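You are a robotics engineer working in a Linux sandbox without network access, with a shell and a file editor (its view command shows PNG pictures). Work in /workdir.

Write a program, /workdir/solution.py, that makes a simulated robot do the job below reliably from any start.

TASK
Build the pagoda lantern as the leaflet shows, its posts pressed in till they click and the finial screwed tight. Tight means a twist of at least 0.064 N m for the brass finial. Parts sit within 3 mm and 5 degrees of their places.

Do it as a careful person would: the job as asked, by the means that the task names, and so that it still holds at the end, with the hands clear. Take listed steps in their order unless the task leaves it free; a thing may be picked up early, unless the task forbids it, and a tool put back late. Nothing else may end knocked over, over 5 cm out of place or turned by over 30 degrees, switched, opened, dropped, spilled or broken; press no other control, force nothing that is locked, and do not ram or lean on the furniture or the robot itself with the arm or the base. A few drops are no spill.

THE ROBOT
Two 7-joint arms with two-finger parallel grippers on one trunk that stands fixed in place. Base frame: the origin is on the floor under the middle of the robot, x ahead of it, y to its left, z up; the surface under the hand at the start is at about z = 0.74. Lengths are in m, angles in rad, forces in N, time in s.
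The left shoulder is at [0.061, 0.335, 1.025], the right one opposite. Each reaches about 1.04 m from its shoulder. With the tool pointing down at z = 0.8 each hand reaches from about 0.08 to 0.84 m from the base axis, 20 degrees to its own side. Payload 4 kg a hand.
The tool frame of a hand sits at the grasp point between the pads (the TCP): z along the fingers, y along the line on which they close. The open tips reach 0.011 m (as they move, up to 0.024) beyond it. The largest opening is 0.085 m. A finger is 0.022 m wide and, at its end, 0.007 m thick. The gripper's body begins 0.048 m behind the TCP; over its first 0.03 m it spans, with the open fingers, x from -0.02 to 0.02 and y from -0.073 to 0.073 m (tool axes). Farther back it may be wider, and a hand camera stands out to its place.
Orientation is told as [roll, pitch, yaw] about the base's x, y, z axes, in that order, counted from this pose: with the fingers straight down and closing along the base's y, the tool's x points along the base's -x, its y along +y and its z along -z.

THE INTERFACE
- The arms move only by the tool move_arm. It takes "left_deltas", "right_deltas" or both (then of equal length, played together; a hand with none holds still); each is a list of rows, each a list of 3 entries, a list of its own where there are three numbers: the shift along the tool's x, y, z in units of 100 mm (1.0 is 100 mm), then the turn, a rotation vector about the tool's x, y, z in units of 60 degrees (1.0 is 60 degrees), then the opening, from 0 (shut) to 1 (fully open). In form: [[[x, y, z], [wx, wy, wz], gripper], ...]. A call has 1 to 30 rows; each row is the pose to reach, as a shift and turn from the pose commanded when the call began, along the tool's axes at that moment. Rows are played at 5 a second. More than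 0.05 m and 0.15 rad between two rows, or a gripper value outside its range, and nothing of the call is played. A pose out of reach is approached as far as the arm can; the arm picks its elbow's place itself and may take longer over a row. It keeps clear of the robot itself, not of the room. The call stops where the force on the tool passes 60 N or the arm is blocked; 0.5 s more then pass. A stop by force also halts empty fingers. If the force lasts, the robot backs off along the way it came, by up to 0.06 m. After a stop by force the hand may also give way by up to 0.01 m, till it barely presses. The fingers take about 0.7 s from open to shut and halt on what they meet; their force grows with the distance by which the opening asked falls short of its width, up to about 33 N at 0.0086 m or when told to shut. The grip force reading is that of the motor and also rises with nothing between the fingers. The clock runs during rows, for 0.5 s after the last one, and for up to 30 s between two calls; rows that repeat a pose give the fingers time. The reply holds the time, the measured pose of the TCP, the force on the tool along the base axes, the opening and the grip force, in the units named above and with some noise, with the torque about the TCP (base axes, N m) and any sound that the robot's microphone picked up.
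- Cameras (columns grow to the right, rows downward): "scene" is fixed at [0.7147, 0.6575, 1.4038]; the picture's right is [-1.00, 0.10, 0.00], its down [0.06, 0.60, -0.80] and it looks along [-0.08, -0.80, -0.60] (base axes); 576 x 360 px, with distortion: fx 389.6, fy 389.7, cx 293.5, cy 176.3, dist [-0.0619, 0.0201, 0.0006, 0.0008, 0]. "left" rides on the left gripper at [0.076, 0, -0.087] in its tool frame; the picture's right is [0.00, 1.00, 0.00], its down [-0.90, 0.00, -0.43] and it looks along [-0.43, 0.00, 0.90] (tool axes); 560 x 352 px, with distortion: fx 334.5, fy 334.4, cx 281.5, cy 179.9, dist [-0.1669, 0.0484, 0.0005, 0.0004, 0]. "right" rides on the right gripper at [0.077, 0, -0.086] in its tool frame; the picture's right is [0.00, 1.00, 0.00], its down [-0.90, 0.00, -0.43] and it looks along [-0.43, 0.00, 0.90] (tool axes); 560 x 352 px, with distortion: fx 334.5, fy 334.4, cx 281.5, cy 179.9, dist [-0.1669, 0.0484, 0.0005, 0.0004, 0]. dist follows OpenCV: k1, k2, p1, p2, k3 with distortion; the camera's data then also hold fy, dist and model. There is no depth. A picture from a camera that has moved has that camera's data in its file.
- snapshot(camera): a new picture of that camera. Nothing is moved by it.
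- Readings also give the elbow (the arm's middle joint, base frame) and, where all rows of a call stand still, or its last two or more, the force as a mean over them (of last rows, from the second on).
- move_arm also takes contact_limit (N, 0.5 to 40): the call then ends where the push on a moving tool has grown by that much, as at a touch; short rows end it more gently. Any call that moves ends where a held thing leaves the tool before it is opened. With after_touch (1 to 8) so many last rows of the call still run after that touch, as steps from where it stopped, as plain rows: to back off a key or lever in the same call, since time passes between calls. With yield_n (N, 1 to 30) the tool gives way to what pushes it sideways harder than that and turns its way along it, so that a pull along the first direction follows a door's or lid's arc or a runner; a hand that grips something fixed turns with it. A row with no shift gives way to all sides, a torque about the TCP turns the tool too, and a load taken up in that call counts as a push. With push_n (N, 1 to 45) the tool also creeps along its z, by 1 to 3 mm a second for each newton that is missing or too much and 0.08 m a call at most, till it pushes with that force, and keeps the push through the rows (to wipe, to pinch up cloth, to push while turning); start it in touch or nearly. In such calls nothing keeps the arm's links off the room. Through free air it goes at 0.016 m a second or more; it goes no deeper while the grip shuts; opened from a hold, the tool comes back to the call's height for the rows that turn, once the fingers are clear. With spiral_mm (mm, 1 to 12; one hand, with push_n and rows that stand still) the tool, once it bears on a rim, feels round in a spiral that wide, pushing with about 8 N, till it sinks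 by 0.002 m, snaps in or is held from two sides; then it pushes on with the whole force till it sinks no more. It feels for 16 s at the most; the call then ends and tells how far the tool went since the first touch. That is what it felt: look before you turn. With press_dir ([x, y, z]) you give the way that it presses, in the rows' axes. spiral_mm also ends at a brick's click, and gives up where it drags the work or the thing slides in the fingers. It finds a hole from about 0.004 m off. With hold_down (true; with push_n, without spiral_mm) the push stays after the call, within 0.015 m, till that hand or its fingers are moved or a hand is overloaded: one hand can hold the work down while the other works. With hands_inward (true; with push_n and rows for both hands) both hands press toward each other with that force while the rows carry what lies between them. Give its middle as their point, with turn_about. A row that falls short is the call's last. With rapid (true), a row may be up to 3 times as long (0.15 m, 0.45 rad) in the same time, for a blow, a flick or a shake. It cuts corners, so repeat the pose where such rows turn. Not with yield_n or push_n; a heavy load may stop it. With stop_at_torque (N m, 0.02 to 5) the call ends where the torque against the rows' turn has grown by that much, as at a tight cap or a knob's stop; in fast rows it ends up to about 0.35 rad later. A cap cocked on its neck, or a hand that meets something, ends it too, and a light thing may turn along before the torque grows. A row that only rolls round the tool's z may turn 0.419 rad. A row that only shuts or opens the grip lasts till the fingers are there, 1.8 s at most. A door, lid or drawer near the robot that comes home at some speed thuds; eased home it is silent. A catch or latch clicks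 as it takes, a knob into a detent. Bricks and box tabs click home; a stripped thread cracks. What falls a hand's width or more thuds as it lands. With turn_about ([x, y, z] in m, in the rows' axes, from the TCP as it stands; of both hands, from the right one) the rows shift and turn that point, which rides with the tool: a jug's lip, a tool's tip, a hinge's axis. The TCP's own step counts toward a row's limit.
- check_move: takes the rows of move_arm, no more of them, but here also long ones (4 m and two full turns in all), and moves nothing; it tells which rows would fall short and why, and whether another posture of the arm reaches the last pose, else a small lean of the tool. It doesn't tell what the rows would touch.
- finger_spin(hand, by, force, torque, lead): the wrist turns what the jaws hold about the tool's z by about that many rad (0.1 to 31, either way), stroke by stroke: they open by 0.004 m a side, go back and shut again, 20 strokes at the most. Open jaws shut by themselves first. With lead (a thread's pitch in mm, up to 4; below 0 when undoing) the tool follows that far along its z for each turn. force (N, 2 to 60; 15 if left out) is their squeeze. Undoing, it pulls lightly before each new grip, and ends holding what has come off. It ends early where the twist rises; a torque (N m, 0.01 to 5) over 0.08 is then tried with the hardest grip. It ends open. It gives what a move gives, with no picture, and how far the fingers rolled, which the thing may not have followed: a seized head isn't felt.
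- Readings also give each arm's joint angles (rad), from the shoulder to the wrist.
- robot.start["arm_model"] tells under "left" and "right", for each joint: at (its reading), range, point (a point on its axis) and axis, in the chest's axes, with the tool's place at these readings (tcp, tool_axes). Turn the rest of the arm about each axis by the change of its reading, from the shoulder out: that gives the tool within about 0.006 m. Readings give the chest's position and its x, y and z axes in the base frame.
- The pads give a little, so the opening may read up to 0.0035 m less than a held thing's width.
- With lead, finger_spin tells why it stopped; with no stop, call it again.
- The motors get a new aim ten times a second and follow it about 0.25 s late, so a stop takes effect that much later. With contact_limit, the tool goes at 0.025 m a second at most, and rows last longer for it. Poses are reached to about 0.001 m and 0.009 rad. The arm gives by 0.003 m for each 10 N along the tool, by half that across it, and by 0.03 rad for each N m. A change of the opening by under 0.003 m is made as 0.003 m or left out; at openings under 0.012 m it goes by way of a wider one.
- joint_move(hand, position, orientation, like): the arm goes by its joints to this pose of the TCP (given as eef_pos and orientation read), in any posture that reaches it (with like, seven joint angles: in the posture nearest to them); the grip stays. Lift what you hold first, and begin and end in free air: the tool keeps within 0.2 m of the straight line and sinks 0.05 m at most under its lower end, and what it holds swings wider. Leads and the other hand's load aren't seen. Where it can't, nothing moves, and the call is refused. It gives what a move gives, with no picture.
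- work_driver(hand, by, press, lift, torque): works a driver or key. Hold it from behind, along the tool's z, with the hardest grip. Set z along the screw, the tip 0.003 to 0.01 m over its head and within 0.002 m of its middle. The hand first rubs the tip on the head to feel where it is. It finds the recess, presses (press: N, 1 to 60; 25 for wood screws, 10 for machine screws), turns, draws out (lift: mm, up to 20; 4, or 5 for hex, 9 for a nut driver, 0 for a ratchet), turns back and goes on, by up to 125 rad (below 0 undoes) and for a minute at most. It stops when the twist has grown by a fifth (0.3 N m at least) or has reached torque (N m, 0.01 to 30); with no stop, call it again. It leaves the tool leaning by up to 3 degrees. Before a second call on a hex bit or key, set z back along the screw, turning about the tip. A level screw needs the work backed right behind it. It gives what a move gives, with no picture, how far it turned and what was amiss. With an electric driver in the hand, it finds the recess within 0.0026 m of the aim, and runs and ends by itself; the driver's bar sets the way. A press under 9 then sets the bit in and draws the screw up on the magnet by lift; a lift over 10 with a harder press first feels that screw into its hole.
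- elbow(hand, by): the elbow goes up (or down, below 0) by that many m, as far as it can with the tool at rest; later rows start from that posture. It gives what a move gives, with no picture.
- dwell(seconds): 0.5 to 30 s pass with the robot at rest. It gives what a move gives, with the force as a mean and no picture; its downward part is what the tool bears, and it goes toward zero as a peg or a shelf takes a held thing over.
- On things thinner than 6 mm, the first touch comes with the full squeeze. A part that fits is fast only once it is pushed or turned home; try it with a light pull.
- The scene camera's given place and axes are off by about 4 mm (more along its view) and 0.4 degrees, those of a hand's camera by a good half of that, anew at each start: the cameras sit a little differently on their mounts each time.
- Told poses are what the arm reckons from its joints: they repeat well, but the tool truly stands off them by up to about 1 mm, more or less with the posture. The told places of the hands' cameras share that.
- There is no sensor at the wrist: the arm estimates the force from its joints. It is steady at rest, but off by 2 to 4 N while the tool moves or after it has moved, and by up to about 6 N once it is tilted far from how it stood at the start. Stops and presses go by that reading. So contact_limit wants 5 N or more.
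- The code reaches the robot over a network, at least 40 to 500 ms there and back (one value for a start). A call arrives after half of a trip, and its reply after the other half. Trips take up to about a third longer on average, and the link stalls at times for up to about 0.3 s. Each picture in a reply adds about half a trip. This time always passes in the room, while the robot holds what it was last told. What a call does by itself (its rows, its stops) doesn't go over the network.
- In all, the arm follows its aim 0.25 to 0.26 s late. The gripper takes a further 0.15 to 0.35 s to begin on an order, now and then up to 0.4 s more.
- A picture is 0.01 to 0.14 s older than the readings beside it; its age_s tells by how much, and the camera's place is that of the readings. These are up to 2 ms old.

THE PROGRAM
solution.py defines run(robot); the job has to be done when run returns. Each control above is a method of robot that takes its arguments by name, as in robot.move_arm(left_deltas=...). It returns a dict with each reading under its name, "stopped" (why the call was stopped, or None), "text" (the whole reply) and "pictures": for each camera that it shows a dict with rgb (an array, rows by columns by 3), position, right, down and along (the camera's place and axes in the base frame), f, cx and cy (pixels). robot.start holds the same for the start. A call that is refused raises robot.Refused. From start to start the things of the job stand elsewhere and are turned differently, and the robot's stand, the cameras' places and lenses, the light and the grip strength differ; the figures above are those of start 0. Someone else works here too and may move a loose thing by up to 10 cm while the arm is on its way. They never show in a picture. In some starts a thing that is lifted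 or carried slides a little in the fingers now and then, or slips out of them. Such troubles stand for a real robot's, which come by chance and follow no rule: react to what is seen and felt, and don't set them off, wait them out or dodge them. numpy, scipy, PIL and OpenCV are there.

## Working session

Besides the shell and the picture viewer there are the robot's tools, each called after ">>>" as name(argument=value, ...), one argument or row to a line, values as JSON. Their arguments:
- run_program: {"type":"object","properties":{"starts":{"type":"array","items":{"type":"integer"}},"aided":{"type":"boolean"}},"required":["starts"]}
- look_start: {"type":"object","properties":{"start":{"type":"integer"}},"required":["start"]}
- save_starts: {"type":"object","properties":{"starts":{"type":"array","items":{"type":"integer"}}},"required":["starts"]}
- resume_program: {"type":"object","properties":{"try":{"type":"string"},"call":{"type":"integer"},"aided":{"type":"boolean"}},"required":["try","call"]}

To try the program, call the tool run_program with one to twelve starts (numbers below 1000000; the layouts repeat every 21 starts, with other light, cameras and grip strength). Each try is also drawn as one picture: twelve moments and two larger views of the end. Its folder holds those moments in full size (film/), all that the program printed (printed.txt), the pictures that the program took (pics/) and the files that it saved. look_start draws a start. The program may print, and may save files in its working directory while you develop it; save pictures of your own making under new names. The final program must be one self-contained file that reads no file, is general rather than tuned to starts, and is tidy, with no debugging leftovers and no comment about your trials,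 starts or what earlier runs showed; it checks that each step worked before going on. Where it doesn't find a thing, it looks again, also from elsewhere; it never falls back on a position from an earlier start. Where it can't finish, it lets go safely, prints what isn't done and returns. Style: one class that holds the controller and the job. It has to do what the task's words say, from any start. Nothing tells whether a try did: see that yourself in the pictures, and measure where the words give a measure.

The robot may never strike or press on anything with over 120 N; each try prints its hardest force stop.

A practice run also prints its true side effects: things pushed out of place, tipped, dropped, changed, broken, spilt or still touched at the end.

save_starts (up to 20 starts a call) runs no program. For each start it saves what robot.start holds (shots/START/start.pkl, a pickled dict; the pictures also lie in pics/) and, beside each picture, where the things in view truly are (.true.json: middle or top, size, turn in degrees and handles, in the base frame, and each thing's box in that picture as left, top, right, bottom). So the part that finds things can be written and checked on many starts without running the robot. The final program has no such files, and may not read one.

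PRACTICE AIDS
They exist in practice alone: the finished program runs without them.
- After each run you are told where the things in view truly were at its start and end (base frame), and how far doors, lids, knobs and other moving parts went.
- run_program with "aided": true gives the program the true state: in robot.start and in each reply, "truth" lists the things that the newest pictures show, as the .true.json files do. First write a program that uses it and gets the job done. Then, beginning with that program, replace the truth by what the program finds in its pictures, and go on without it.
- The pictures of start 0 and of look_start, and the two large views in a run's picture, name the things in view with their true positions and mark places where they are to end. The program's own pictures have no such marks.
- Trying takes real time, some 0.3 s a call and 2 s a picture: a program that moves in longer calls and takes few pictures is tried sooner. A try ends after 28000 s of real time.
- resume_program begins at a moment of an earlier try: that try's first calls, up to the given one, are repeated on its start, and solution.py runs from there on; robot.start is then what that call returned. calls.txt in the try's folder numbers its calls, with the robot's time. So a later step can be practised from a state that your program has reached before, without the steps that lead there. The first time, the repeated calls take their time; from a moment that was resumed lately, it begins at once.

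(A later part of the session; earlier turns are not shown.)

```bash
cd /workdir && sed -n 420,800p solution.py
```

```text
    def check_hold(self):
        """Makes sure that a held thing is still there; one that isn't is first looked for where it came from."""
        held = self.held
        if held and self.reading[held.hand + "_opening"] < 0.35 * held.rule.width:
            held.thing.last_held = self.measured(held.hand)[:2, 3]
            held.thing.pose, held.thing.holder, self.held = held.origin, held.holder, None
            raise Setback(f"the {held.thing.kind} slipped out of the fingers")

    def trim(self, hand, share):
        """In free air, takes a share of the tool's error for a slip in the reckoning of its aim."""
        aim = tool_numbers(self.aim[hand])
        self.aim[hand] = tool(*(aim + share * (tool_numbers(self.measured(hand), aim[3]) - aim)))

    def fly(self, hand, poses):
        """Moves through poses that lie in free air."""
        if self.play(hand, poses):
            raise Setback(f"the {hand} hand was stopped on its way")
        self.trim(hand, 0.6)

    def move(self, hand, target, step=0.025):
        self.fly(hand, self.line(hand, self.aim[hand], target, step))

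    def feel(self, hand, target, limit=6.0, step=0.004):
        """Moves straight until it touches something, and tells whether it did."""
        return self.play(hand, self.line(hand, self.aim[hand], target, step), contact_limit=limit)

    def push(self, hand, force, rows, **options):
        """Pushes straight down with a force for the time of so many rows."""
        down = (-self.aim[hand][2, :3]).tolist()
        self.play(hand, [self.aim[hand]] * rows, push_n=force, press_dir=down, **options)

    def jaws(self, hand, opening):
        """Sets the jaws, waits for them and tells the width between them."""
        if opening != self.opening[hand]:
            self.opening[hand] = opening
            self.play(hand, [self.aim[hand]] * 3)
        return self.reading[hand + "_opening"]

    def swing(self, hand, target):
        """Goes by the joints into a posture with the elbow up and the wrist in mid range."""
        angles = Rotation.from_matrix((target @ tool(yaw=np.pi))[:3, :3]).as_euler("xyz")
        self.call("joint_move", hand=hand, position=target[:3, 3].tolist(), orientation=angles.tolist(),
                  like=[0.0, 0.5, -0.2, 1.5, 0.1, 1.0, 0.0])
        self.aim[hand] = self.measured(hand)

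    def rest_pose(self, hand):
        return tool(0.5, 1.35 * self.shoulder[hand][1], 1.03, 0.0, 0.2)

    def rest(self, hand):
        if distance(self.aim[hand], self.rest_pose(hand)) > 0.05:
            self.fly(hand, self.route(hand, self.aim[hand], self.rest_pose(hand), self.things))

    def twisted(self, hand):
        """Whether the elbow has drifted far out or the wrist has turned over."""
        angles = self.reading[hand + "_joint angles"]
        return abs(angles[2]) > 1.45 or abs(angles[4]) > 1.9 or angles[5] < -0.05

    def unwind(self, hand):
        """Rises well clear of the table and swings back into a good posture."""
        high = raised(self.rest_pose(hand), 0.1)
        self.play(hand, self.line(hand, self.aim[hand], raised(self.aim[hand], high[2, 3] - self.aim[hand][2, 3])))
        self.swing(hand, high)

    def travel(self, hand, target, opening=None):
        """Goes over everything on the table to the target, or as near above it as is clear, and sets the jaws."""
        self.rest(HANDS[hand == "left"])
        others = [thing for thing in self.things if not (self.held and thing is self.held.thing)]
        for _ in range(2):
            if self.twisted(hand):
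                self.unwind(hand)
            self.fly(hand, self.route(hand, self.aim[hand], target, others, self.held, opening))
            if not self.twisted(hand):
                break
        if opening is not None:
            self.jaws(hand, opening)

    # ---------------------------------------------------------------- planning

    def strain(self, hand, tools, least_bend=0.2):
        """How awkward each pose of the tool is for an arm; infinite where it is out of reach."""
        x, y, z, point = np.moveaxis(tools[..., :3, :], -1, 0)
        span = point - WRIST * z - self.shoulder[hand]
        reach, along = np.linalg.norm(span, axis=-1), unit(span)
        down = unit(along * along[..., 2:] - UP)
        cosine = np.clip((FOREARM ** 2 + reach ** 2 - UPPER_ARM ** 2) / (2 * FOREARM * reach), -1, 1)[..., None]
        forearm = cosine * along + np.sqrt(1 - cosine ** 2) * down
        bend = np.arccos(np.clip((forearm * z).sum(-1), -1, 1))
        roll = np.arctan2((forearm * y).sum(-1), (forearm * x).sum(-1))
        level = np.cross(along, down)
        twist = np.arctan2((z * level).sum(-1), (z * np.cross(level, forearm)).sum(-1))
        lean, side = np.arcsin(np.clip(x[..., 2], -1, 1)), np.arcsin(np.clip(y[..., 2], -1, 1))
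        cost = ((np.maximum(reach - 0.68, 0) / 0.04) ** 2 + (np.maximum(reach - 0.722, 0) / 0.002) ** 2
                + (roll / 2.2) ** 2 + (twist / 1.5) ** 2 + (np.maximum(0.8 - bend, 0) / 0.4) ** 2
                + ((lean - 0.2) / 0.5) ** 2 + (side / 0.1) ** 2)
        possible = ((reach < self.reach) & (reach > 0.32) & (bend > least_bend) & (bend < 1.92) & (abs(roll) < 2.6)
                    & (abs(twist) < 1.9) & (z[..., 2] < -0.45) & (lean > -0.66) & (abs(side) < 0.2))
        return np.where(possible, cost, np.inf)

    def heights(self, things):
        """The map of how high things stand on the table."""
        heights = self.clutter.copy()
        solids = [placed(thing.pose, box_points(box)) for thing in things for box in BOXES[thing.kind]]
        for corners in sorted(solids, key=lambda corners: corners[:, 2].max()):
            cells = np.round((corners[:, 1::-1] - MAP_CORNER[::-1]) / CELL * 16).astype(np.int32)
            cv2.fillConvexPoly(heights, cv2.convexHull(cells), float(corners[:, 2].max()), shift=4)
        return np.maximum(heights, self.clutter)

    @staticmethod
    def padded(heights, margin):
        """A map of heights that has grown by a margin to all sides."""
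        size = 2 * int(margin / CELL) + 1
        return cv2.dilate(heights, np.ones((size, size), np.uint8)) + margin

    @staticmethod
    def headroom(tools, points, heights):
        """How far the tool could sink from each pose before one of the points meets the map."""
        spots = placed(tools.astype(np.float32), points.astype(np.float32))
        return (spots[..., 2] - look_up(heights, spots)).min(-1)

    def crowding(self, tools, opening, things):
        """The cost of standing so near to the things; infinite where the hand would touch them."""
        fingers, body = hand_points(opening)
        heights = self.heights(things)
        cost = np.zeros(len(tools))
        for margin, price in ((0.0025, np.inf), (0.005, 2.0), (0.009, 1.0)):
            fine, wide = self.padded(heights, margin), self.padded(heights, margin + 0.004)
            fine[fine < TABLE + margin + 0.001] = TABLE + 0.002
            open_yet = np.flatnonzero(cost == 0)
            for part in np.array_split(open_yet, len(open_yet) // 2000 + 1):
                near = np.minimum(self.headroom(tools[part], fingers, fine), self.headroom(tools[part], body, wide))
                cost[part[near < 0]] = price
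        return cost

    def arch(self, hand, start, end, points, heights):
        """Poses that lead from the start to above the end, no higher than the points need to clear the map."""
        ground = np.concatenate([[start], self.line(hand, start, end, 0.008, 0.045)])
        needed = ground[:, 2, 3] - np.minimum(self.headroom(ground, points, heights), 0)
        ramps = 0.012 * abs(np.subtract.outer(*[np.arange(len(ground))] * 2))
        needed = (needed - ramps).max(1)
        needed = np.minimum(np.maximum.accumulate(needed), np.maximum.accumulate(needed[::-1])[::-1])
        top = raised(ground, needed - ground[:, 2, 3])
        final = raised(end, max(-self.headroom(end, points, heights), 0))
        return np.array([*self.line(hand, start, top[0], 0.02), *top[:-1:3], top[-1],
                         *self.line(hand, top[-1], final, 0.025)])

    def route(self, hand, start, end, things, held=None, opening=None):
        """Poses that lead over all things to above the end, by a detour where the arm needs one."""
        heights = self.padded(self.heights(things), 0.013)
        if held:
            boxes = [placed(np.linalg.inv(held.grip), box_points(box, 5)) for box in BOXES[held.thing.kind]]
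            points, heights = np.vstack([*hand_points(held.rule.gap), *boxes]), heights + held.rule.slide
        else:
            points = np.vstack(hand_points(self.opening[hand]) + hand_points(opening or self.opening[hand]))
        direct = self.arch(hand, start, end, points, heights)
        if np.isfinite(self.strain(hand, direct)).all():
            return direct
        for share, lean in ((0.5, 0.4), (0.0, 0.4), (1.0, 0.4)):
            between = start + share * (end - start)
            stop = tool(*between[:2, 3], max(start[2, 3], end[2, 3]), self.bearing(hand, between), lean)
            first = self.arch(hand, start, stop, points, heights)
            detour = np.concatenate([first, self.arch(hand, first[-1], end, points, heights)])
            if np.isfinite(self.strain(hand, detour)).all():
                return detour
        return direct

    @staticmethod
    def grips(kind, rule, stance):
        """Poses of the tool that would hold a thing that stands or lies like this, in the thing's frame.

        The plinth is held by the flats of its ring; a lying post may also be held crosswise anywhere down its length.
        """
        ways = (np.arange(rule.ways) + (0.5 if kind == "plinth" else 0.0)) * 2 * np.pi / rule.ways
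        if rule.by_ends:
            ways, sides, shifts, skews = np.meshgrid(ways, [-np.pi / 2, np.pi / 2], [-0.006, 0.0, 0.006], rule.skews)
            frames = (tool(z=rule.height, yaw=ways, side=sides) @ pose(shifts, yaw=skews)).reshape(-1, 4, 4)
        else:
            downs = np.arange(0.0, 0.09, 0.0135) if kind == "post" and not upright(stance) else [0.0]
            ways, leans, downs = np.meshgrid(ways, np.arange(-31, 32) / 10, downs)
            frames = tool(z=rule.height - downs, yaw=ways, lean=leans)[(downs == 0) | (abs(np.sin(leans)) > 0.8)]
        points, tip = stance @ frames, fingertip(rule.width)
        ahead, aside, along = points[:, 2, :3].T
        points = points[(ahead > -0.6) & (abs(aside) < 0.2) & (along < -np.cos(rule.lean))]
        tools = points @ pose(z=rule.depth - tip)
        lowest = placed(tools, box_points((PAD, rule.gap / 2 + 0.007, tip, tip)))[..., 2].min(-1)
        foot = stance[2, 3] if upright(stance) else np.maximum(points[:, 2, 3] - GRIPS[kind].width / 2, TABLE)
        tools[:, 2, 3] += np.maximum(foot + rule.floor - lowest, 0)
        return np.linalg.inv(stance) @ tools

    def handling(self, rule, poses, grips, things):
        """The cost of holding a thing among others and lifting it off, for each hand, pose of the thing and grip."""
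        tools = poses[:, None] @ grips
        cost = np.array([self.strain(hand, tools) + self.strain(hand, raised(tools, rule.lift)) for hand in HANDS]) / 2
        usable = np.isfinite(cost).any(0)
        cost[:, usable] += self.crowding(tools[usable], rule.gap, things)
        return cost

    def onward(self, kind, poses, goals, later, things):
        """The least cost of moving a thing from each of these poses to a goal, with the goal's later cost."""
        if not len(poses) or not len(goals):
            return np.full(len(poses), np.inf)
        rule = GRIPS[kind]
        grips = self.grips(kind, rule, poses[0])
        putting = (self.handling(rule, goals, grips, things) + later[:, None]).min(1)
        usable = np.isfinite(putting).any(0)
        cost = self.handling(rule, poses, grips[usable], things) + putting[:, None, usable]
        return cost.min((0, 2), initial=np.inf)

    def plan(self, choices, goals, things, later=None):
        """The easiest way to take one of the choices to one of the goals, or None."""
        holds = [(thing, table[thing.kind]) for table in (GRIPS, OTHER_GRIPS) for thing in choices
                 if thing.kind in table]
        options = []
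        for thing, rule in holds:
            others = [other for other in things if other is not thing]
            grips = self.grips(thing.kind, rule, thing.pose)
            taking = self.handling(rule, thing.pose[None], grips, others)
            usable = np.isfinite(taking).any((0, 1))
            grips = grips[usable]
            cost = taking[..., usable] + self.handling(rule, goals, grips, others) + rule.price
            if later is not None:
                cost += later[:, None]
            for index in np.argsort(cost, axis=None)[:min(60, np.isfinite(cost).sum())]:
                hand, goal, grip = np.unravel_index(index, cost.shape)
                options.append(Record(cost=cost[hand, goal, grip], hand=HANDS[hand], thing=thing, others=others,
                                      goal=goal, grip=grips[grip], rule=rule))
        for plan in sorted(options, key=lambda option: option.cost):
            take, put = plan.thing.pose @ plan.grip, goals[plan.goal] @ plan.grip
            if np.isfinite(self.strain(plan.hand, self.route(plan.hand, take, put, plan.others, plan))).all():
                return plan
        return None

    def easiest(self, tools, things=None):
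        """The hand, and the pose among these, that suit best for work with shut fingers."""
        crowded = 0.0 if things is None else self.crowding(tools, 0.0, things)
        costs = np.array([self.strain(hand, raised(tools, 0.02)) + crowded for hand in HANDS])
        if not np.isfinite(costs).any():
            raise Setback("a place is out of reach")
        hand, index = np.unravel_index(costs.argmin(), costs.shape)
        return HANDS[hand], tools[index]

    @staticmethod
    def loose(kind, things):
        """The things of a kind that are not on the plinth, which is the first of all things."""
        return [thing for thing in things if thing.kind == kind and thing.holder is not things[0]]

    def free_seats(self, kind, things):
        """The seats of a kind that are still empty, in the plinth's frame."""
        plinth = things[0]
        taken = [thing.pose for thing in things if thing.kind == kind and thing.holder is plinth]
        return [seat for seat in seats(kind) if all(distance(plinth.pose @ seat[0], other) > 0.02 for other in taken)]

    def next_plan(self, parts, things):
        """The way to fill the hardest free seat that one of these like parts can fill at one go, or None."""
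        kind, plans = parts[0].kind, []
        choices = [part for part in parts if upright(part.pose) or kind == "post"]
        for seat in self.free_seats(kind, things):
            plan = self.plan(choices, things[0].pose @ seat, things)
            if plan:
                plans.append(Record(**vars(plan), seat=seat[plan.goal]))
        return max(plans, key=lambda plan: plan.cost, default=None)

    def rehearse(self, place):
        """Plans the lantern with its plinth at a place: the hardest step's cost, and all things after it."""
        planner = copy(self)
        things, hardest, planner.reach = deepcopy(self.things), 0.0, REACH - SPARE_REACH
        things[0].pose = place
        for kind in ("post", "votive", "pane", "roof"):
            for thing in self.loose(kind, things):
                plan = Record(thing=thing, seat=seats(kind)[0][0], cost=0.0)
                if kind in ("post", "pane"):
                    plan = planner.next_plan(self.loose(kind, things), things)
                if plan is None:
                    return np.inf, things
                plan.thing.pose, plan.thing.holder, hardest = place @ plan.seat, things[0], max(hardest, plan.cost)
        return hardest, things

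    def plinth_places(self):
        """Clear places near the plinth, those first from which its sides are easiest to reach."""
        plinth = self.plinth
        shifts = [(0.0, 0.0)] + [(r * np.cos(a), r * np.sin(a)) for r in (0.015, 0.03, 0.044, 0.07, 0.1)
                                 for a in np.arange(12) * np.pi / 6]
        moves = np.array([(*shift, turn) for shift in shifts for turn in (0, -0.15, 0.15, -0.3, 0.3, -0.45, 0.45)])
        places = pose(moves[:, 0], moves[:, 1]) @ plinth.pose @ pose(yaw=moves[:, 2])
        size = np.hypot(moves[:, 0], moves[:, 1])
        cost = 15 * size + 10 * (size > 0.045) + abs(moves[:, 2])
        grips = tool(z=GRIPS["pane"].height + 0.13, lean=np.arange(7) / 10)
        cost += np.max([np.min([self.strain(hand, places[:, None, None] @ seat[:, None] @ grips).min((1, 2))
                                for hand in HANDS], 0) for seat in seats("pane")], 0)
        others = self.heights([thing for thing in self.things if thing is not plinth])
        outline = box_points(BOXES["plinth"][0], 15)
        for margin, price in ((0.02, 0.5), (0.006, np.inf)):
            cost[self.headroom(places, outline, self.padded(others, margin)) < -margin - 0.002] += price
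        return places[np.argsort(cost)[:np.isfinite(cost).sum()]]

    def spots(self, things, count, wanted=0.08):
        """Points of the bare table with nearly the room wanted round them, and not far from the robot or the plinth."""
        free = self.bare & (self.heights(things) <= TABLE)
        room = cv2.distanceTransform(np.pad(free, 1).astype(np.uint8), cv2.DIST_L2, 5)[1:-1, 1:-1] * CELL
        points = MAP_CORNER + CELL * np.dstack(np.indices(MAP_SIZE))
        stretch = np.min([np.linalg.norm(points - self.shoulder[hand][:2], axis=-1) for hand in HANDS], 0) - 0.68
        detour = np.linalg.norm(points - self.plinth.pose[:2, 3], axis=-1) - 0.4
        score = np.minimum(room, wanted) - 0.5 * np.maximum(stretch, 0) - 0.2 * np.maximum(detour, 0)
        score[room < 0.035] = -np.inf
        spots = []
        while len(spots) < count and np.isfinite(score).any():
            spots.append(points[np.unravel_index(score.argmax(), MAP_SIZE)])
            score[np.linalg.norm(points - spots[-1], axis=-1) < 0.03] = -np.inf
        if not spots:
            raise Setback("there is no room on the table")
        return np.array(spots)

    def stopovers(self, thing, others):
        """Poses on the table by way of which a thing can get to a free seat among others, and the cost from each.

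        It may be put down standing, lying, or tilted just as it is now; only standing does it wait for the others.
        """
        present = [other for other in self.things if other is not thing]
        x, y = self.spots(present + others, 14, 0.12 if thing.kind == "roof" else 0.08).T[:, :, None]
        floor = self.padded(self.heights(present + others), 0.008)

        def level(stance, goals, later):
            poses = (pose(x, y, 0.0, np.arange(16) * np.pi / 8) @ stance).reshape(-1, 4, 4)
            alike = 16 if upright(stance) and GRIPS[thing.kind].ways > 4 else 1
            cost = self.onward(thing.kind, poses[::alike], goals, later, others if upright(stance) else present)
            cost = np.repeat(cost, alike) + STOPOVER
            clear = self.headroom(poses, box_points(BOXES[thing.kind][0], 9), floor) > -0.018
            return poses[clear & np.isfinite(cost)], cost[clear & np.isfinite(cost)]

        poses = self.plinth.pose @ np.concatenate(self.free_seats(thing.kind, others))
        cost, tipped = np.zeros(len(poses)), [] if upright(thing.pose) else stances(thing.kind)[1:]
        if thing.kind not in ("post", "pane"):
            poses, cost = level(pose(z=TABLE), poses, cost)
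        if tipped and abs(thing.pose[2, 2] - tipped[0][2, 2]) > 0.15:
            lowest = min(placed(thing.pose, piece.points)[:, 2].min() for piece in SHAPES[thing.kind])
            tipped.append(pose(*-middle(thing)[:2], TABLE - lowest) @ thing.pose)
        for stance in tipped:
            poses, cost = (np.concatenate(both) for both in zip((poses, cost), level(stance, poses, cost)))
        return poses[cost > 0], cost[cost > 0]

    # ---------------------------------------------------------------- fitting shapes to pictures

    def look(self, hand):
        """Takes a picture with a hand's camera; a held thing is taken to have moved along with that camera."""
        self.call("snapshot", camera=hand)
        picture = self.reading["pictures"][hand]
        lens = np.array([[picture["f"], 0, picture["cx"]], [0, picture["fy"], picture["cy"]], [0, 0, 1]])
        view = Record(hand=hand, rgb=picture["rgb"].astype(np.float32), told=told_camera(picture), lens=lens,
                      distortion=np.array(picture["dist"], float), opening=self.reading[hand + "_opening"],
                      tool=self.measured(hand))
        if self.held:
            self.held.thing.pose = view.told @ self.rig[hand] @ np.linalg.inv(self.held.grip)
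            self.held.grip = np.linalg.inv(self.held.thing.pose) @ view.tool
        self.rig[hand] = np.linalg.inv(view.told) @ view.tool
        return view

    def camera(self, view):
        return view.told @ self.mount[view.hand]

    def sample(self, view, pixels):
        """The picture's colours at pixels, balanced so that the table is grey."""
        columns, rows = np.moveaxis(pixels.astype(np.float32), -1, 0)
        colours = cv2.remap(view.rgb, columns, rows, cv2.INTER_LINEAR, borderMode=cv2.BORDER_REPLICATE)
        return colours * self.balance[view.hand]

    def scene(self, view, things):
        """The bodies in a picture: the given things, then all others, then the hand."""
        others = [other for other in self.things if not any(other is thing for thing in things)]
        return [(thing.pose, SHAPES[thing.kind]) for thing in things + others] + [(view.tool, hand_shape(view.opening))]

    def outline(self, view, things):
        """Points on the things' visible outlines, with their pixels, normals and the colours on both sides."""
        camera, points, tangents, inner = self.camera(view), [], [], []
        for thing in things:
            for piece in SHAPES[thing.kind]:
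                corners = placed(thing.pose, piece.points)
                local = (corners - camera[:3, 3]) @ camera[:3, :3]
                if piece.sharp and local[:, 2].min() > 0.02:
                    flat = (local[:, :2] / local[:, 2:] * view.lens[0, 0]).astype(np.float32)
                    ring = cv2.convexHull(flat, returnPoints=False).ravel()
                    ring = np.append(ring, ring[0])
```

```bash
cd /workdir && sed -n 800,1180p solution.py
```

```text
                    ring = np.append(ring, ring[0])
                    lengths = np.append(0, np.cumsum(np.linalg.norm(np.diff(flat[ring], axis=0), axis=1)))
                    side, share = np.divmod(np.interp(np.arange(1, lengths[-1], 3), lengths, range(len(ring))), 1)
                    start, end = corners[ring[side.astype(int)]], corners[ring[side.astype(int) + 1]]
                    points += list(start + share[:, None] * (end - start))
                    tangents += list(unit(end - start))
                    inner += [piece.colour] * len(side)
        points, tangents, inner = np.reshape(points, (-1, 3)), np.reshape(tangents, (-1, 3)), np.array(inner, "U5")
        pixels = project(view, camera, points)
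        normals = unit(project(view, camera, points + 1e-4 * tangents) - pixels) @ [[0, -1], [1, 0]]
        shown = np.flatnonzero(((pixels > 3) & (pixels < np.array(view.rgb.shape[1::-1]) - 4)).all(1))
        outer = inner.copy()
        if len(shown):
            probes = pixels[shown] + np.array([-1.6, 0.3, 2.0])[:, None, None] * normals[shown]
            hits = cast(camera[:3, 3], rays_through(view, camera, probes), self.scene(view, things))
            owner, colour, depth = (hit.reshape(3, -1) for hit in hits)
            outer[shown] = colour[2]
            far = np.linalg.norm(points[shown] - camera[:3, 3], axis=1)
            shown = shown[(owner[0] < len(things)) & (colour[0] == inner[shown]) & (depth[0] > far - 0.03)
                          & (colour[1:] != inner[shown]).all(0) & (colour != "hand").all(0)]
        return Record(points=points[shown], pixels=pixels[shown], normals=normals[shown],
                      inner=inner[shown], outer=outer[shown])

    def edges(self, view, things, reach):
        """Looks across the things' outlines, as far as the reach, for the edges that the picture has."""
        marks = self.outline(view, things)
        marks.found = np.zeros(len(marks.points), bool)
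        if not len(marks.points):
            return marks
        far = np.linalg.norm(marks.points.mean(0) - view.told[:3, 3])
        span = max(reach * view.lens[0, 0] / far, 2.0)
        steps = np.arange(-span - 1.5, span + 1.51, 0.25)
        lines = marks.pixels[:, None] + steps[:, None] * marks.normals[:, None]
        along = marks.normals[:, None, ::-1] * (1, -1)
        colours = sum(self.sample(view, lines + shift * along) for shift in (-1, 0, 1)) / 3
        change = np.zeros(colours[:, 12:, 0].shape)
        for names, sign in ((marks.inner, 1), (marks.outer, -1)):
            for name in set(names):
                like = likeness(colours[names == name], name or "table")
                if name == "pink" and sign > 0:  # in bright light it is washed out to white
                    like = np.maximum(like, colours[names == name][..., 0] > 252 * self.balance[view.hand][0])
                change[names == name] += np.maximum(sign * (like[:, :-12] - like[:, 12:]), 0)
        slope = 4 * np.linalg.norm(gaussian_filter1d(colours, 2.4, axis=1, order=1), axis=-1)[:, 6:-6]
        peak = (slope[:, 1:-1] >= slope[:, :-2]) & (slope[:, 1:-1] > slope[:, 2:])
        strength = peak * (slope * np.minimum(change, 1))[:, 1:-1]
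        best = (strength / (1 + (steps[7:-7] / span) ** 2)).argmax(1)
        before, at, after = (np.take_along_axis(slope, best[:, None] + step, 1)[:, 0] for step in range(3))
        offsets = steps[best + 7] + 0.125 * (before - after) / np.minimum(before - 2 * at + after, -1e-6)
        marks.pixels = marks.pixels + offsets[:, None] * marks.normals
        marks.found = strength[np.arange(len(best)), best] > 4
        return marks

    def fit(self, thing, views, slack, reach=0.008, mount_slack=0.0):
        """Moves a thing and what it holds till their outlines lie on the pictures' edges; tells the share that does.

        The slack says how freely it shifts along, and turns about, the base's axes; the mount's slack says
        the same of the camera of the first view.
        """
        things = self.group(thing)
        hand, scales = views[0].hand, np.concatenate([slack, mount_slack * np.ones(6)])
        for share in (1, 0.6, 0.3, 0.1, 0.05):
            marks = [self.edges(view, things, share * reach) for view in views]
            pivot = pose(*middle(thing))

            def errors(change):
                motion, mount = pivot @ nudge(change[:6]) @ np.linalg.inv(pivot), nudge(change[6:])
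                return np.concatenate([((project(view, self.camera(view) @ mount, placed(motion, mark.points))
                                         - mark.pixels) * mark.normals).sum(1)[mark.found]
                                       for view, mark in zip(views, marks)])

            start, step = errors(np.zeros(12)), np.zeros(12)
            slopes = np.column_stack([(errors(0.01 * change) - start) / 0.01 for change in np.diag(scales)])
            for width in np.geomspace(max(2 * np.abs(start).mean() if len(start) else 0, 0.5), 0.4 + share, 8):
                weighted = slopes.T / (1 + ((start + slopes @ step) / width) ** 2)
                step = np.linalg.solve(weighted @ slopes + np.eye(12), -weighted @ start)
            left = errors(step * scales)
            self.put(thing, pivot @ nudge((step * scales)[:6]) @ np.linalg.inv(pivot) @ thing.pose)
            self.mount[hand] = self.mount[hand] @ nudge((step * scales)[6:])
        return (abs(left) < 1).sum() / max(sum(len(mark.found) for mark in marks), 20)

    def best_fit(self, thing, starts, views, slack, reach):
        """Fits a single part from each of several poses, leaves it at the best fit and tells that one's share."""
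        fits = []
        for start in starts:
            thing.pose = start
            fits.append((self.fit(thing, views, slack, reach), thing.pose))
        share, thing.pose = max(fits, key=lambda fit: fit[0])
        return share

    # ---------------------------------------------------------------- finding the things

    def group(self, thing):
        return [thing] + [other for other in self.things if other.holder is thing]

    def put(self, thing, where):
        motion = where @ np.linalg.inv(thing.pose)
        for member in self.group(thing):
            member.pose = motion @ member.pose

    def evidence(self, views, colour, height):
        """For each picture, how far every other cell of the map looks like a material, and which it shows."""
        likes, shown = [], []
        for view in views:
            camera = self.camera(view)
            pixels = project(view, camera, MAP_POINTS + height * UP)
            fingers = project(view, camera, placed(view.tool, np.array([[PAD, 0, fingertip(view.opening)]])))
            likes.append(likeness(self.sample(view, pixels), colour))
            shown.append(((pixels > 0) & (pixels < (view.rgb.shape[1] - 1, fingers[0, 1] - 2))).all(-1))
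        return np.array(likes) * shown, np.array(shown)

    def matches(self, thing, stance, views):
        """The places at which the pictures have the colours of a thing in that stance, with their scores."""
        half = int(np.linalg.norm(placed(stance, box_points(BOXES[thing.kind][0]))[:, :2], axis=1).max() / 2 / CELL) + 4
        x, y = np.mgrid[-half:half + 1, -half:half + 1] * 2 * CELL
        bodies = [(stance @ np.linalg.inv(thing.pose) @ member.pose, SHAPES[member.kind])
                  for member in self.group(thing) if member.kind != "pane"]
        rays = unit(np.stack([x, y, 0 * x + TABLE - 20], -1)).reshape(-1, 3)
        owner, colour, depth = (hits.reshape(x.shape) for hits in cast(20 * UP, rays, bodies))
        height = 20 - np.minimum(depth, 20)
        if thing.kind == "votive":  # its sides keep their colour in bright light, while its top may not
            height = np.minimum(height, TABLE + 0.04)
        patches = [(colour == name) & (height // 0.012 == level) for name in COLOURS
                   for level in np.unique(height[colour == name] // 0.012)]
        total = sum(np.sqrt(patch.sum()) for patch in patches)
        rim = binary_dilation(owner >= 0, iterations=3) & ~binary_dilation(owner >= 0)
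        layers = [(colour[patch][0], height[patch].mean(), patch / np.sqrt(patch.sum()) / total)
                  for patch in sorted(patches, key=np.sum)]
        layers += [(*layers[-1][:2], -0.5 * rim / rim.sum()), ("table", TABLE, 0.4 * rim / rim.sum())]
        yaws = np.arange(64) * np.pi / 32
        scores = np.zeros((len(yaws), *MAP_POINTS.shape[:2]), np.float32)
        for name, level, weights in layers:
            likes, shown = self.evidence(views, name, level)
            mean = (likes.sum(0) / (shown.sum(0) + 0.3)).astype(np.float32)
            for score, yaw in zip(scores, yaws):
                turn = cv2.getRotationMatrix2D((half, half), np.degrees(yaw), 1)
                score += cv2.filter2D(mean, -1, cv2.warpAffine(weights, turn, x.shape))
        peaks = (scores > 0.45) & (scores == maximum_filter(scores, (25, 9, 9), mode="wrap"))
        return [(scores[way, row, column], pose(*MAP_POINTS[row, column, :2], 0.0, yaws[way] + turn) @ stance)
                for way, row, column in np.argwhere(peaks) for turn in ([0.0] if upright(stance) else [0.0, -0.5, 0.5])]

    def locate(self, thing, views, slack=ON_TABLE, reach=0.008, least=0.5):
        """Refines a thing's pose, and tells whether the pictures show it there; if not, its pose stays."""
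        before = thing.pose
        if self.fit(thing, views, slack, reach) > least:
            return True
        self.put(thing, before)
        return False

    def find(self, thing, views):
        """Searches the whole table for a thing that is broad enough to stand out; tells whether it was found."""
        if thing.kind in ("post", "pane"):
            return False
        matches = [match for stance in stances(thing.kind) for match in self.matches(thing, stance, views)]
        tried, best, share = [], thing.pose, 0.0
        for _, where in sorted(matches, key=lambda match: -match[0]):
            repeated = upright(where) and any(upright(other) and distance(where, other) < 0.012 for other in tried)
            if share < 0.75 and len(tried) < 60 and not repeated:
                tried.append(where)
                self.put(thing, where)
                fitting = self.fit(thing, views, ON_TABLE, min(max(BOXES[thing.kind][0]) / 4, 0.024))
                if fitting > share:
                    best, share = thing.pose, fitting
        self.put(thing, best)
        return share > 0.6

    def confirm(self, thing, view):
        """Makes sure from a close view that a thing is where it was, and refines its pose."""
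        if not self.locate(thing.holder or thing, [view]):
            raise Setback(f"the {(thing.holder or thing).kind} is no longer where it was")
        if thing.holder and not self.locate(thing, [view], IN_PLACE, 0.003, 0.4):
            thing.holder = None
            raise Setback(f"the {thing.kind} is not in its place")

    def view_of(self, hand, thing, yaw=0.0, lean=0.44):
        """Looks at a thing from nearby, with the hand turned and leaning as nearly like this as it can."""
        yaws, leans = (a.ravel() for a in np.meshgrid(np.arange(-13, 14) / 10, np.arange(-4, 18) / 20))
        targets = tool(*middle(thing), self.bearing(hand, thing.pose) + yaws, leans) @ pose(0.002, 0.0, -0.175)
        cost = 0.1 * self.strain(hand, raised(targets, 0.02), 0.55) + (yaws - yaw) ** 2 + 4 * (leans - lean) ** 2
        if not np.isfinite(cost).any():
            raise Setback(f"the {thing.kind} is out of reach")
        self.travel(hand, targets[cost.argmin()], FULL_OPENING)
        return self.look(hand)

    def views_round(self, hand, thing):
        return [self.view_of(hand, thing, *way) for way in ((-1.3, 0.25), (0.0, 0.7), (0.0, -0.1), (1.3, 0.25))]

    def overview(self, attempt):
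        """Pictures of the whole table from above, taken from other places at each attempt."""
        shift = 0.03 * min(attempt, 1) * np.array([np.cos(2.4 * attempt), np.sin(2.4 * attempt)])
        views = []
        for hand in sorted(HANDS, key=lambda hand: -distance(self.aim[hand], self.rest_pose(hand))):
            for spot in ((0.5, 0.1), (0.66, 0.1), (0.66, 0.32), (0.5, 0.32)):
                x, y = spot + shift
                self.travel(hand, tool(x, y * np.sign(self.shoulder[hand][1]), 1.08, 0.0, 0.5), FULL_OPENING)
                views.append(self.look(hand))
        return views

    def calibrate(self, views):
        """Finds each camera's colour cast from the table, and how it truly sits from views round the plinth."""
        for hand in HANDS:
            colours = np.concatenate([view.rgb[:200:4, ::4].reshape(-1, 3) for view in views if view.hand == hand])
            greys = colours[(colours.max(1) < 1.35 * colours.min(1)) & (colours.min(1) > 80)]
            self.balance[hand], self.mount[hand] = 160 / np.median(greys, 0), np.eye(4)
        matches = self.matches(self.plinth, pose(z=TABLE), views)
        if not matches:
            raise Setback("the plinth is not to be seen")
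        self.plinth.pose = max(matches, key=lambda match: match[0])[1]
        for hand in (views[-1].hand, views[0].hand):
            own = [view for view in views if view.hand == hand] + self.views_round(hand, self.plinth)
            if self.fit(self.plinth, own, ON_TABLE, 0.012, ON_MOUNT) < 0.6:
                raise Setback("the plinth is no longer where it was")

    def map_table(self, views):
        """Maps where the table is bare, and gives a height to all else on it that doesn't belong to the job."""
        self.clutter = np.full(MAP_SIZE, TABLE, np.float32)
        known = self.padded(self.heights(self.things), 0.012)[::2, ::2] > TABLE + 0.013
        grey = self.evidence(views, "table", TABLE)[0].max(0) > 0.5
        patches = label(binary_opening(grey | known, iterations=3))[0]
        table = patches == np.bincount(patches.ravel())[1:].argmax() + 1
        foreign = binary_opening(np.maximum.accumulate(table & ~known) & ~table, iterations=3)
        heights = foreign * np.minimum(0.05 + 1.2 * CELL * distance_transform_edt(foreign), 0.15)
        self.clutter += np.kron(heights, np.ones((2, 2)))
        self.bare = np.kron(table, np.ones((2, 2))) > 0

    def seek(self, thing, views):
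        """Looks for a thing where it was, then where it may have fallen, then all over; tells whether it was found."""
        if thing.holder and (thing.holder is self.plinth or thing.last_held is None):
            return True
        before = thing.pose
        if self.locate(thing, views, IN_PLACE if thing.holder else ON_TABLE):
            return True
        if self.find_seated(thing, views):
            thing.holder, thing.short = self.plinth, np.inf
            return True
        if self.recover(thing, views) or self.find(thing, views):
            thing.holder = None
            return True
        self.put(thing, before)
        return False

    def survey(self, attempt):
        """Looks the table over, and finds every thing that isn't where it was."""
        views = self.overview(attempt)
        if self.bare is None:
            self.calibrate(views)
        missing = [thing.kind for thing in self.things if not self.seek(thing, views)]
        if self.bare is None or not missing:
            self.map_table(views)
        if missing:
            raise Setback(f"the {missing[0]} is not to be seen")

    # ---------------------------------------------------------------- finding a part that has fallen

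    def find_seated(self, thing, views):
        """Looks for a post or a pane in the free seats, and tells whether it has dropped into one."""
        for seat in self.free_seats(thing.kind, self.things) if thing.kind in ("post", "pane") else []:
            thing.pose = self.plinth.pose @ seat[0]
            if self.locate(thing, views, IN_PLACE, 0.003):
                return True
        return False

    def surplus(self, thing, view):
        """A picture that is 1 where it has a thing's colour, 0 where something else accounts for that, else -1."""
        colour = SHAPES[thing.kind][0].colour
        covered = {name: np.zeros(view.rgb.shape[:2], np.uint8) for name in (colour, "hand")}
        for frame, solids in self.scene(view, [thing])[1:]:
            for piece in solids:
                if piece.colour in covered:
                    pixels = project(view, self.camera(view), placed(frame, piece.points)).round().astype(np.int32)
                    cv2.fillConvexPoly(covered[piece.colour], cv2.convexHull(pixels), 1)
        picture = 2 * likeness(view.rgb * self.balance[view.hand], colour) - 1
        picture = np.minimum(picture, ~binary_dilation(covered[colour], iterations=2))
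        return np.where(covered["hand"], 0, picture).astype(np.float32)

    def search(self, thing, views):
        """The resting pose, near where a thing was last held, in which it best covers the surplus of its colour."""
        pictures, random = [self.surplus(thing, view) for view in views], np.random.default_rng(0)
        ground = self.heights([other for other in self.things if other is not thing])
        body = solid("", np.vstack([piece.points for piece in SHAPES[thing.kind]]))
        points = random.uniform(body.points.min(0), body.points.max(0), (500, 3))
        points = points[(points @ body.planes[:, :3].T + body.planes[:, 3]).max(1) < 0][:100]
        centre = points.mean(0)
        points -= centre

        def seen(spots):
            for view, picture in zip(views, pictures):
                pixels = project(view, self.camera(view), spots).astype(np.float32)
                yield cv2.remap(picture, pixels, None, cv2.INTER_LINEAR), pixels - pixels.mean(1, keepdims=True)

        def scores(poses):
            cover = sum(values.mean(1) * np.sqrt(abs(np.linalg.det(pixels.transpose(0, 2, 1) @ pixels)))
                        for values, pixels in seen(placed(poses, points)))
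            return cover * (1 - 20 * np.minimum(abs(self.headroom(poses, points, ground)), 0.02))

        floor = MAP_POINTS[np.linalg.norm(MAP_POINTS[..., :2] - thing.last_held, axis=-1) < SCATTER]
        spots = floor + (TABLE + np.arange(1, 28)[:, None, None] * 0.008) * UP
        seeds = spots.reshape(-1, 3)[np.argsort(-sum(values for values, _ in seen(spots)), axis=None)[:200]]
        yaw, roll = random.uniform(0, 2 * np.pi, (2, 6000))
        lean = np.clip(random.uniform(-1, 2, 6000), 0, 1) * np.pi / 2
        poses = pose(*random.choice(seeds, 6000).T, yaw, lean) @ pose(*random.choice(points, 6000).T, roll)
        sizes = np.outer(np.linspace(0, 1, 20), np.repeat([0.01, 0.25], 3))
        for spread in np.geomspace(1, 0.05, 12):
            best = poses[np.argsort(-scores(poses))[:100]]
            steps = spread * sizes * random.normal(size=(100, 20, 6))
            poses = (best[:, None] @ pose(*np.moveaxis(steps, -1, 0))).reshape(-1, 4, 4)
        return best[0] @ pose(*-centre)

    def pin_down(self, thing, views):
        """Fits a roughly placed thing either end up, and tells the share of its outline that the pictures show.

        The votive's ends look alike; its top is taken to point up, or away from where it fell.
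        """
        away = middle(thing) - (*thing.last_held, TABLE - 0.05)
        ends = sorted([thing.pose, thing.pose @ pose(z=BOXES[thing.kind][0][3], lean=np.pi)],
                      key=lambda end: -end[:3, 2] @ away)[:1 if thing.kind == "votive" else 2]
        starts = [end @ pose(yaw=roll) for end in ends for roll in (0.0, 0.5, 1.0)]
        share, best = self.best_fit(thing, starts, views, ANYHOW, 0.01), thing.pose
        if upright(best):
            thing.pose = pose(*best[:3, 3], yaw_of(best))
            if not self.locate(thing, views, SLIDING, least=share - 0.05):
                thing.pose = best
        else:
            thing.pose = pose(*best[:3, 3], np.arctan2(-best[1, 2], -best[0, 2]), np.arccos(best[2, 2]))
        return share

    def recover(self, thing, views):
        """Looks for a part round where it was last held, however it lies, and tells whether it was found."""
        if thing.last_held is None or thing.kind in ("plinth", "pane"):
            return False
        thing.pose = self.search(thing, views)
        return (self.pin_down(thing, views) > 0.4
                and self.pin_down(thing, views + self.views_round(self.nearest_hand(thing), thing)) > 0.6)

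    # ---------------------------------------------------------------- handling the parts

    def take(self, plan):
        """Looks at a thing from just above and grips it there; tells whether the plan still suited it."""
        hand, thing, rule = plan.hand, plan.thing, plan.rule
        expected = thing.pose @ plan.grip
        self.travel(hand, raised(expected, 0.045), rule.gap)
        self.confirm(thing, self.look(hand))
        target = thing.pose @ plan.grip
        if distance(target, expected) > 0.008 or abs(target[:3, :3] - expected[:3, :3]).max() > 0.15:
            return False
        self.move(hand, raised(target, self.aim[hand][2, 3] - target[2, 3]))
        if all(self.feel(hand, target, 7.0, 0.005) and self.aim[hand][2, 3] > target[2, 3] + 0.002 for _ in range(2)):
            raise Setback(f"something is in the way of the {thing.kind}")
        error = np.linalg.inv(target) @ self.measured(hand)
        if abs(self.jaws(hand, 0.0) - rule.width) > min(0.005, 0.65 * rule.width):
            self.jaws(hand, rule.gap)
            raise Setback(f"the fingers missed the {thing.kind}")
        self.held = Record(hand=hand, thing=thing, origin=thing.pose, holder=thing.holder, rule=rule,
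                           grip=plan.grip @ pose(error[0, 3], 0.0, error[2, 3], lean=error[2, 0]))
        thing.holder, thing.home = None, False
        self.gauge(self.look(hand))
        return True

    def gauge(self, view, may_have_slid=False):
        """Measures in a picture how the held thing sits in the hand; its height changes only for a clear slide."""
        thing, before = self.held.thing, self.held.thing.pose
        if not (may_have_slid and self.locate(thing, [view], SLIDING) and before[2, 3] - thing.pose[2, 3] > 0.0022):
            thing.pose = before
            self.locate(thing, [view], FLAT_ON_PADS if thing.kind == "pane" else IN_PLACE, 0.003)
        self.held.grip = np.linalg.inv(thing.pose) @ view.tool

    def let_go(self, where):
        """Opens the jaws round a thing that has come to rest at a pose, and lifts the hand off it."""
        hand, thing, rule, self.held = self.held.hand, self.held.thing, self.held.rule, None
        thing.pose, thing.last_held = where, where[:2, 3]
        self.jaws(hand, rule.gap)
        self.move(hand, raised(self.aim[hand], 0.045), 0.015)

    def line_up(self, goal):
        """Holds the thing's foot steady at a pose in free air."""
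        hand, grip = self.held.hand, self.held.grip
        self.move(hand, goal @ grip)
        for _ in range(3):
            error = goal[:3, 3] - (self.measured(hand) @ np.linalg.inv(grip))[:3, 3]
            if np.hypot(*error[:2]) < 0.0004:
                break
            self.play(hand, [pose(*(0.8 * error)) @ self.aim[hand]] * 2)
```

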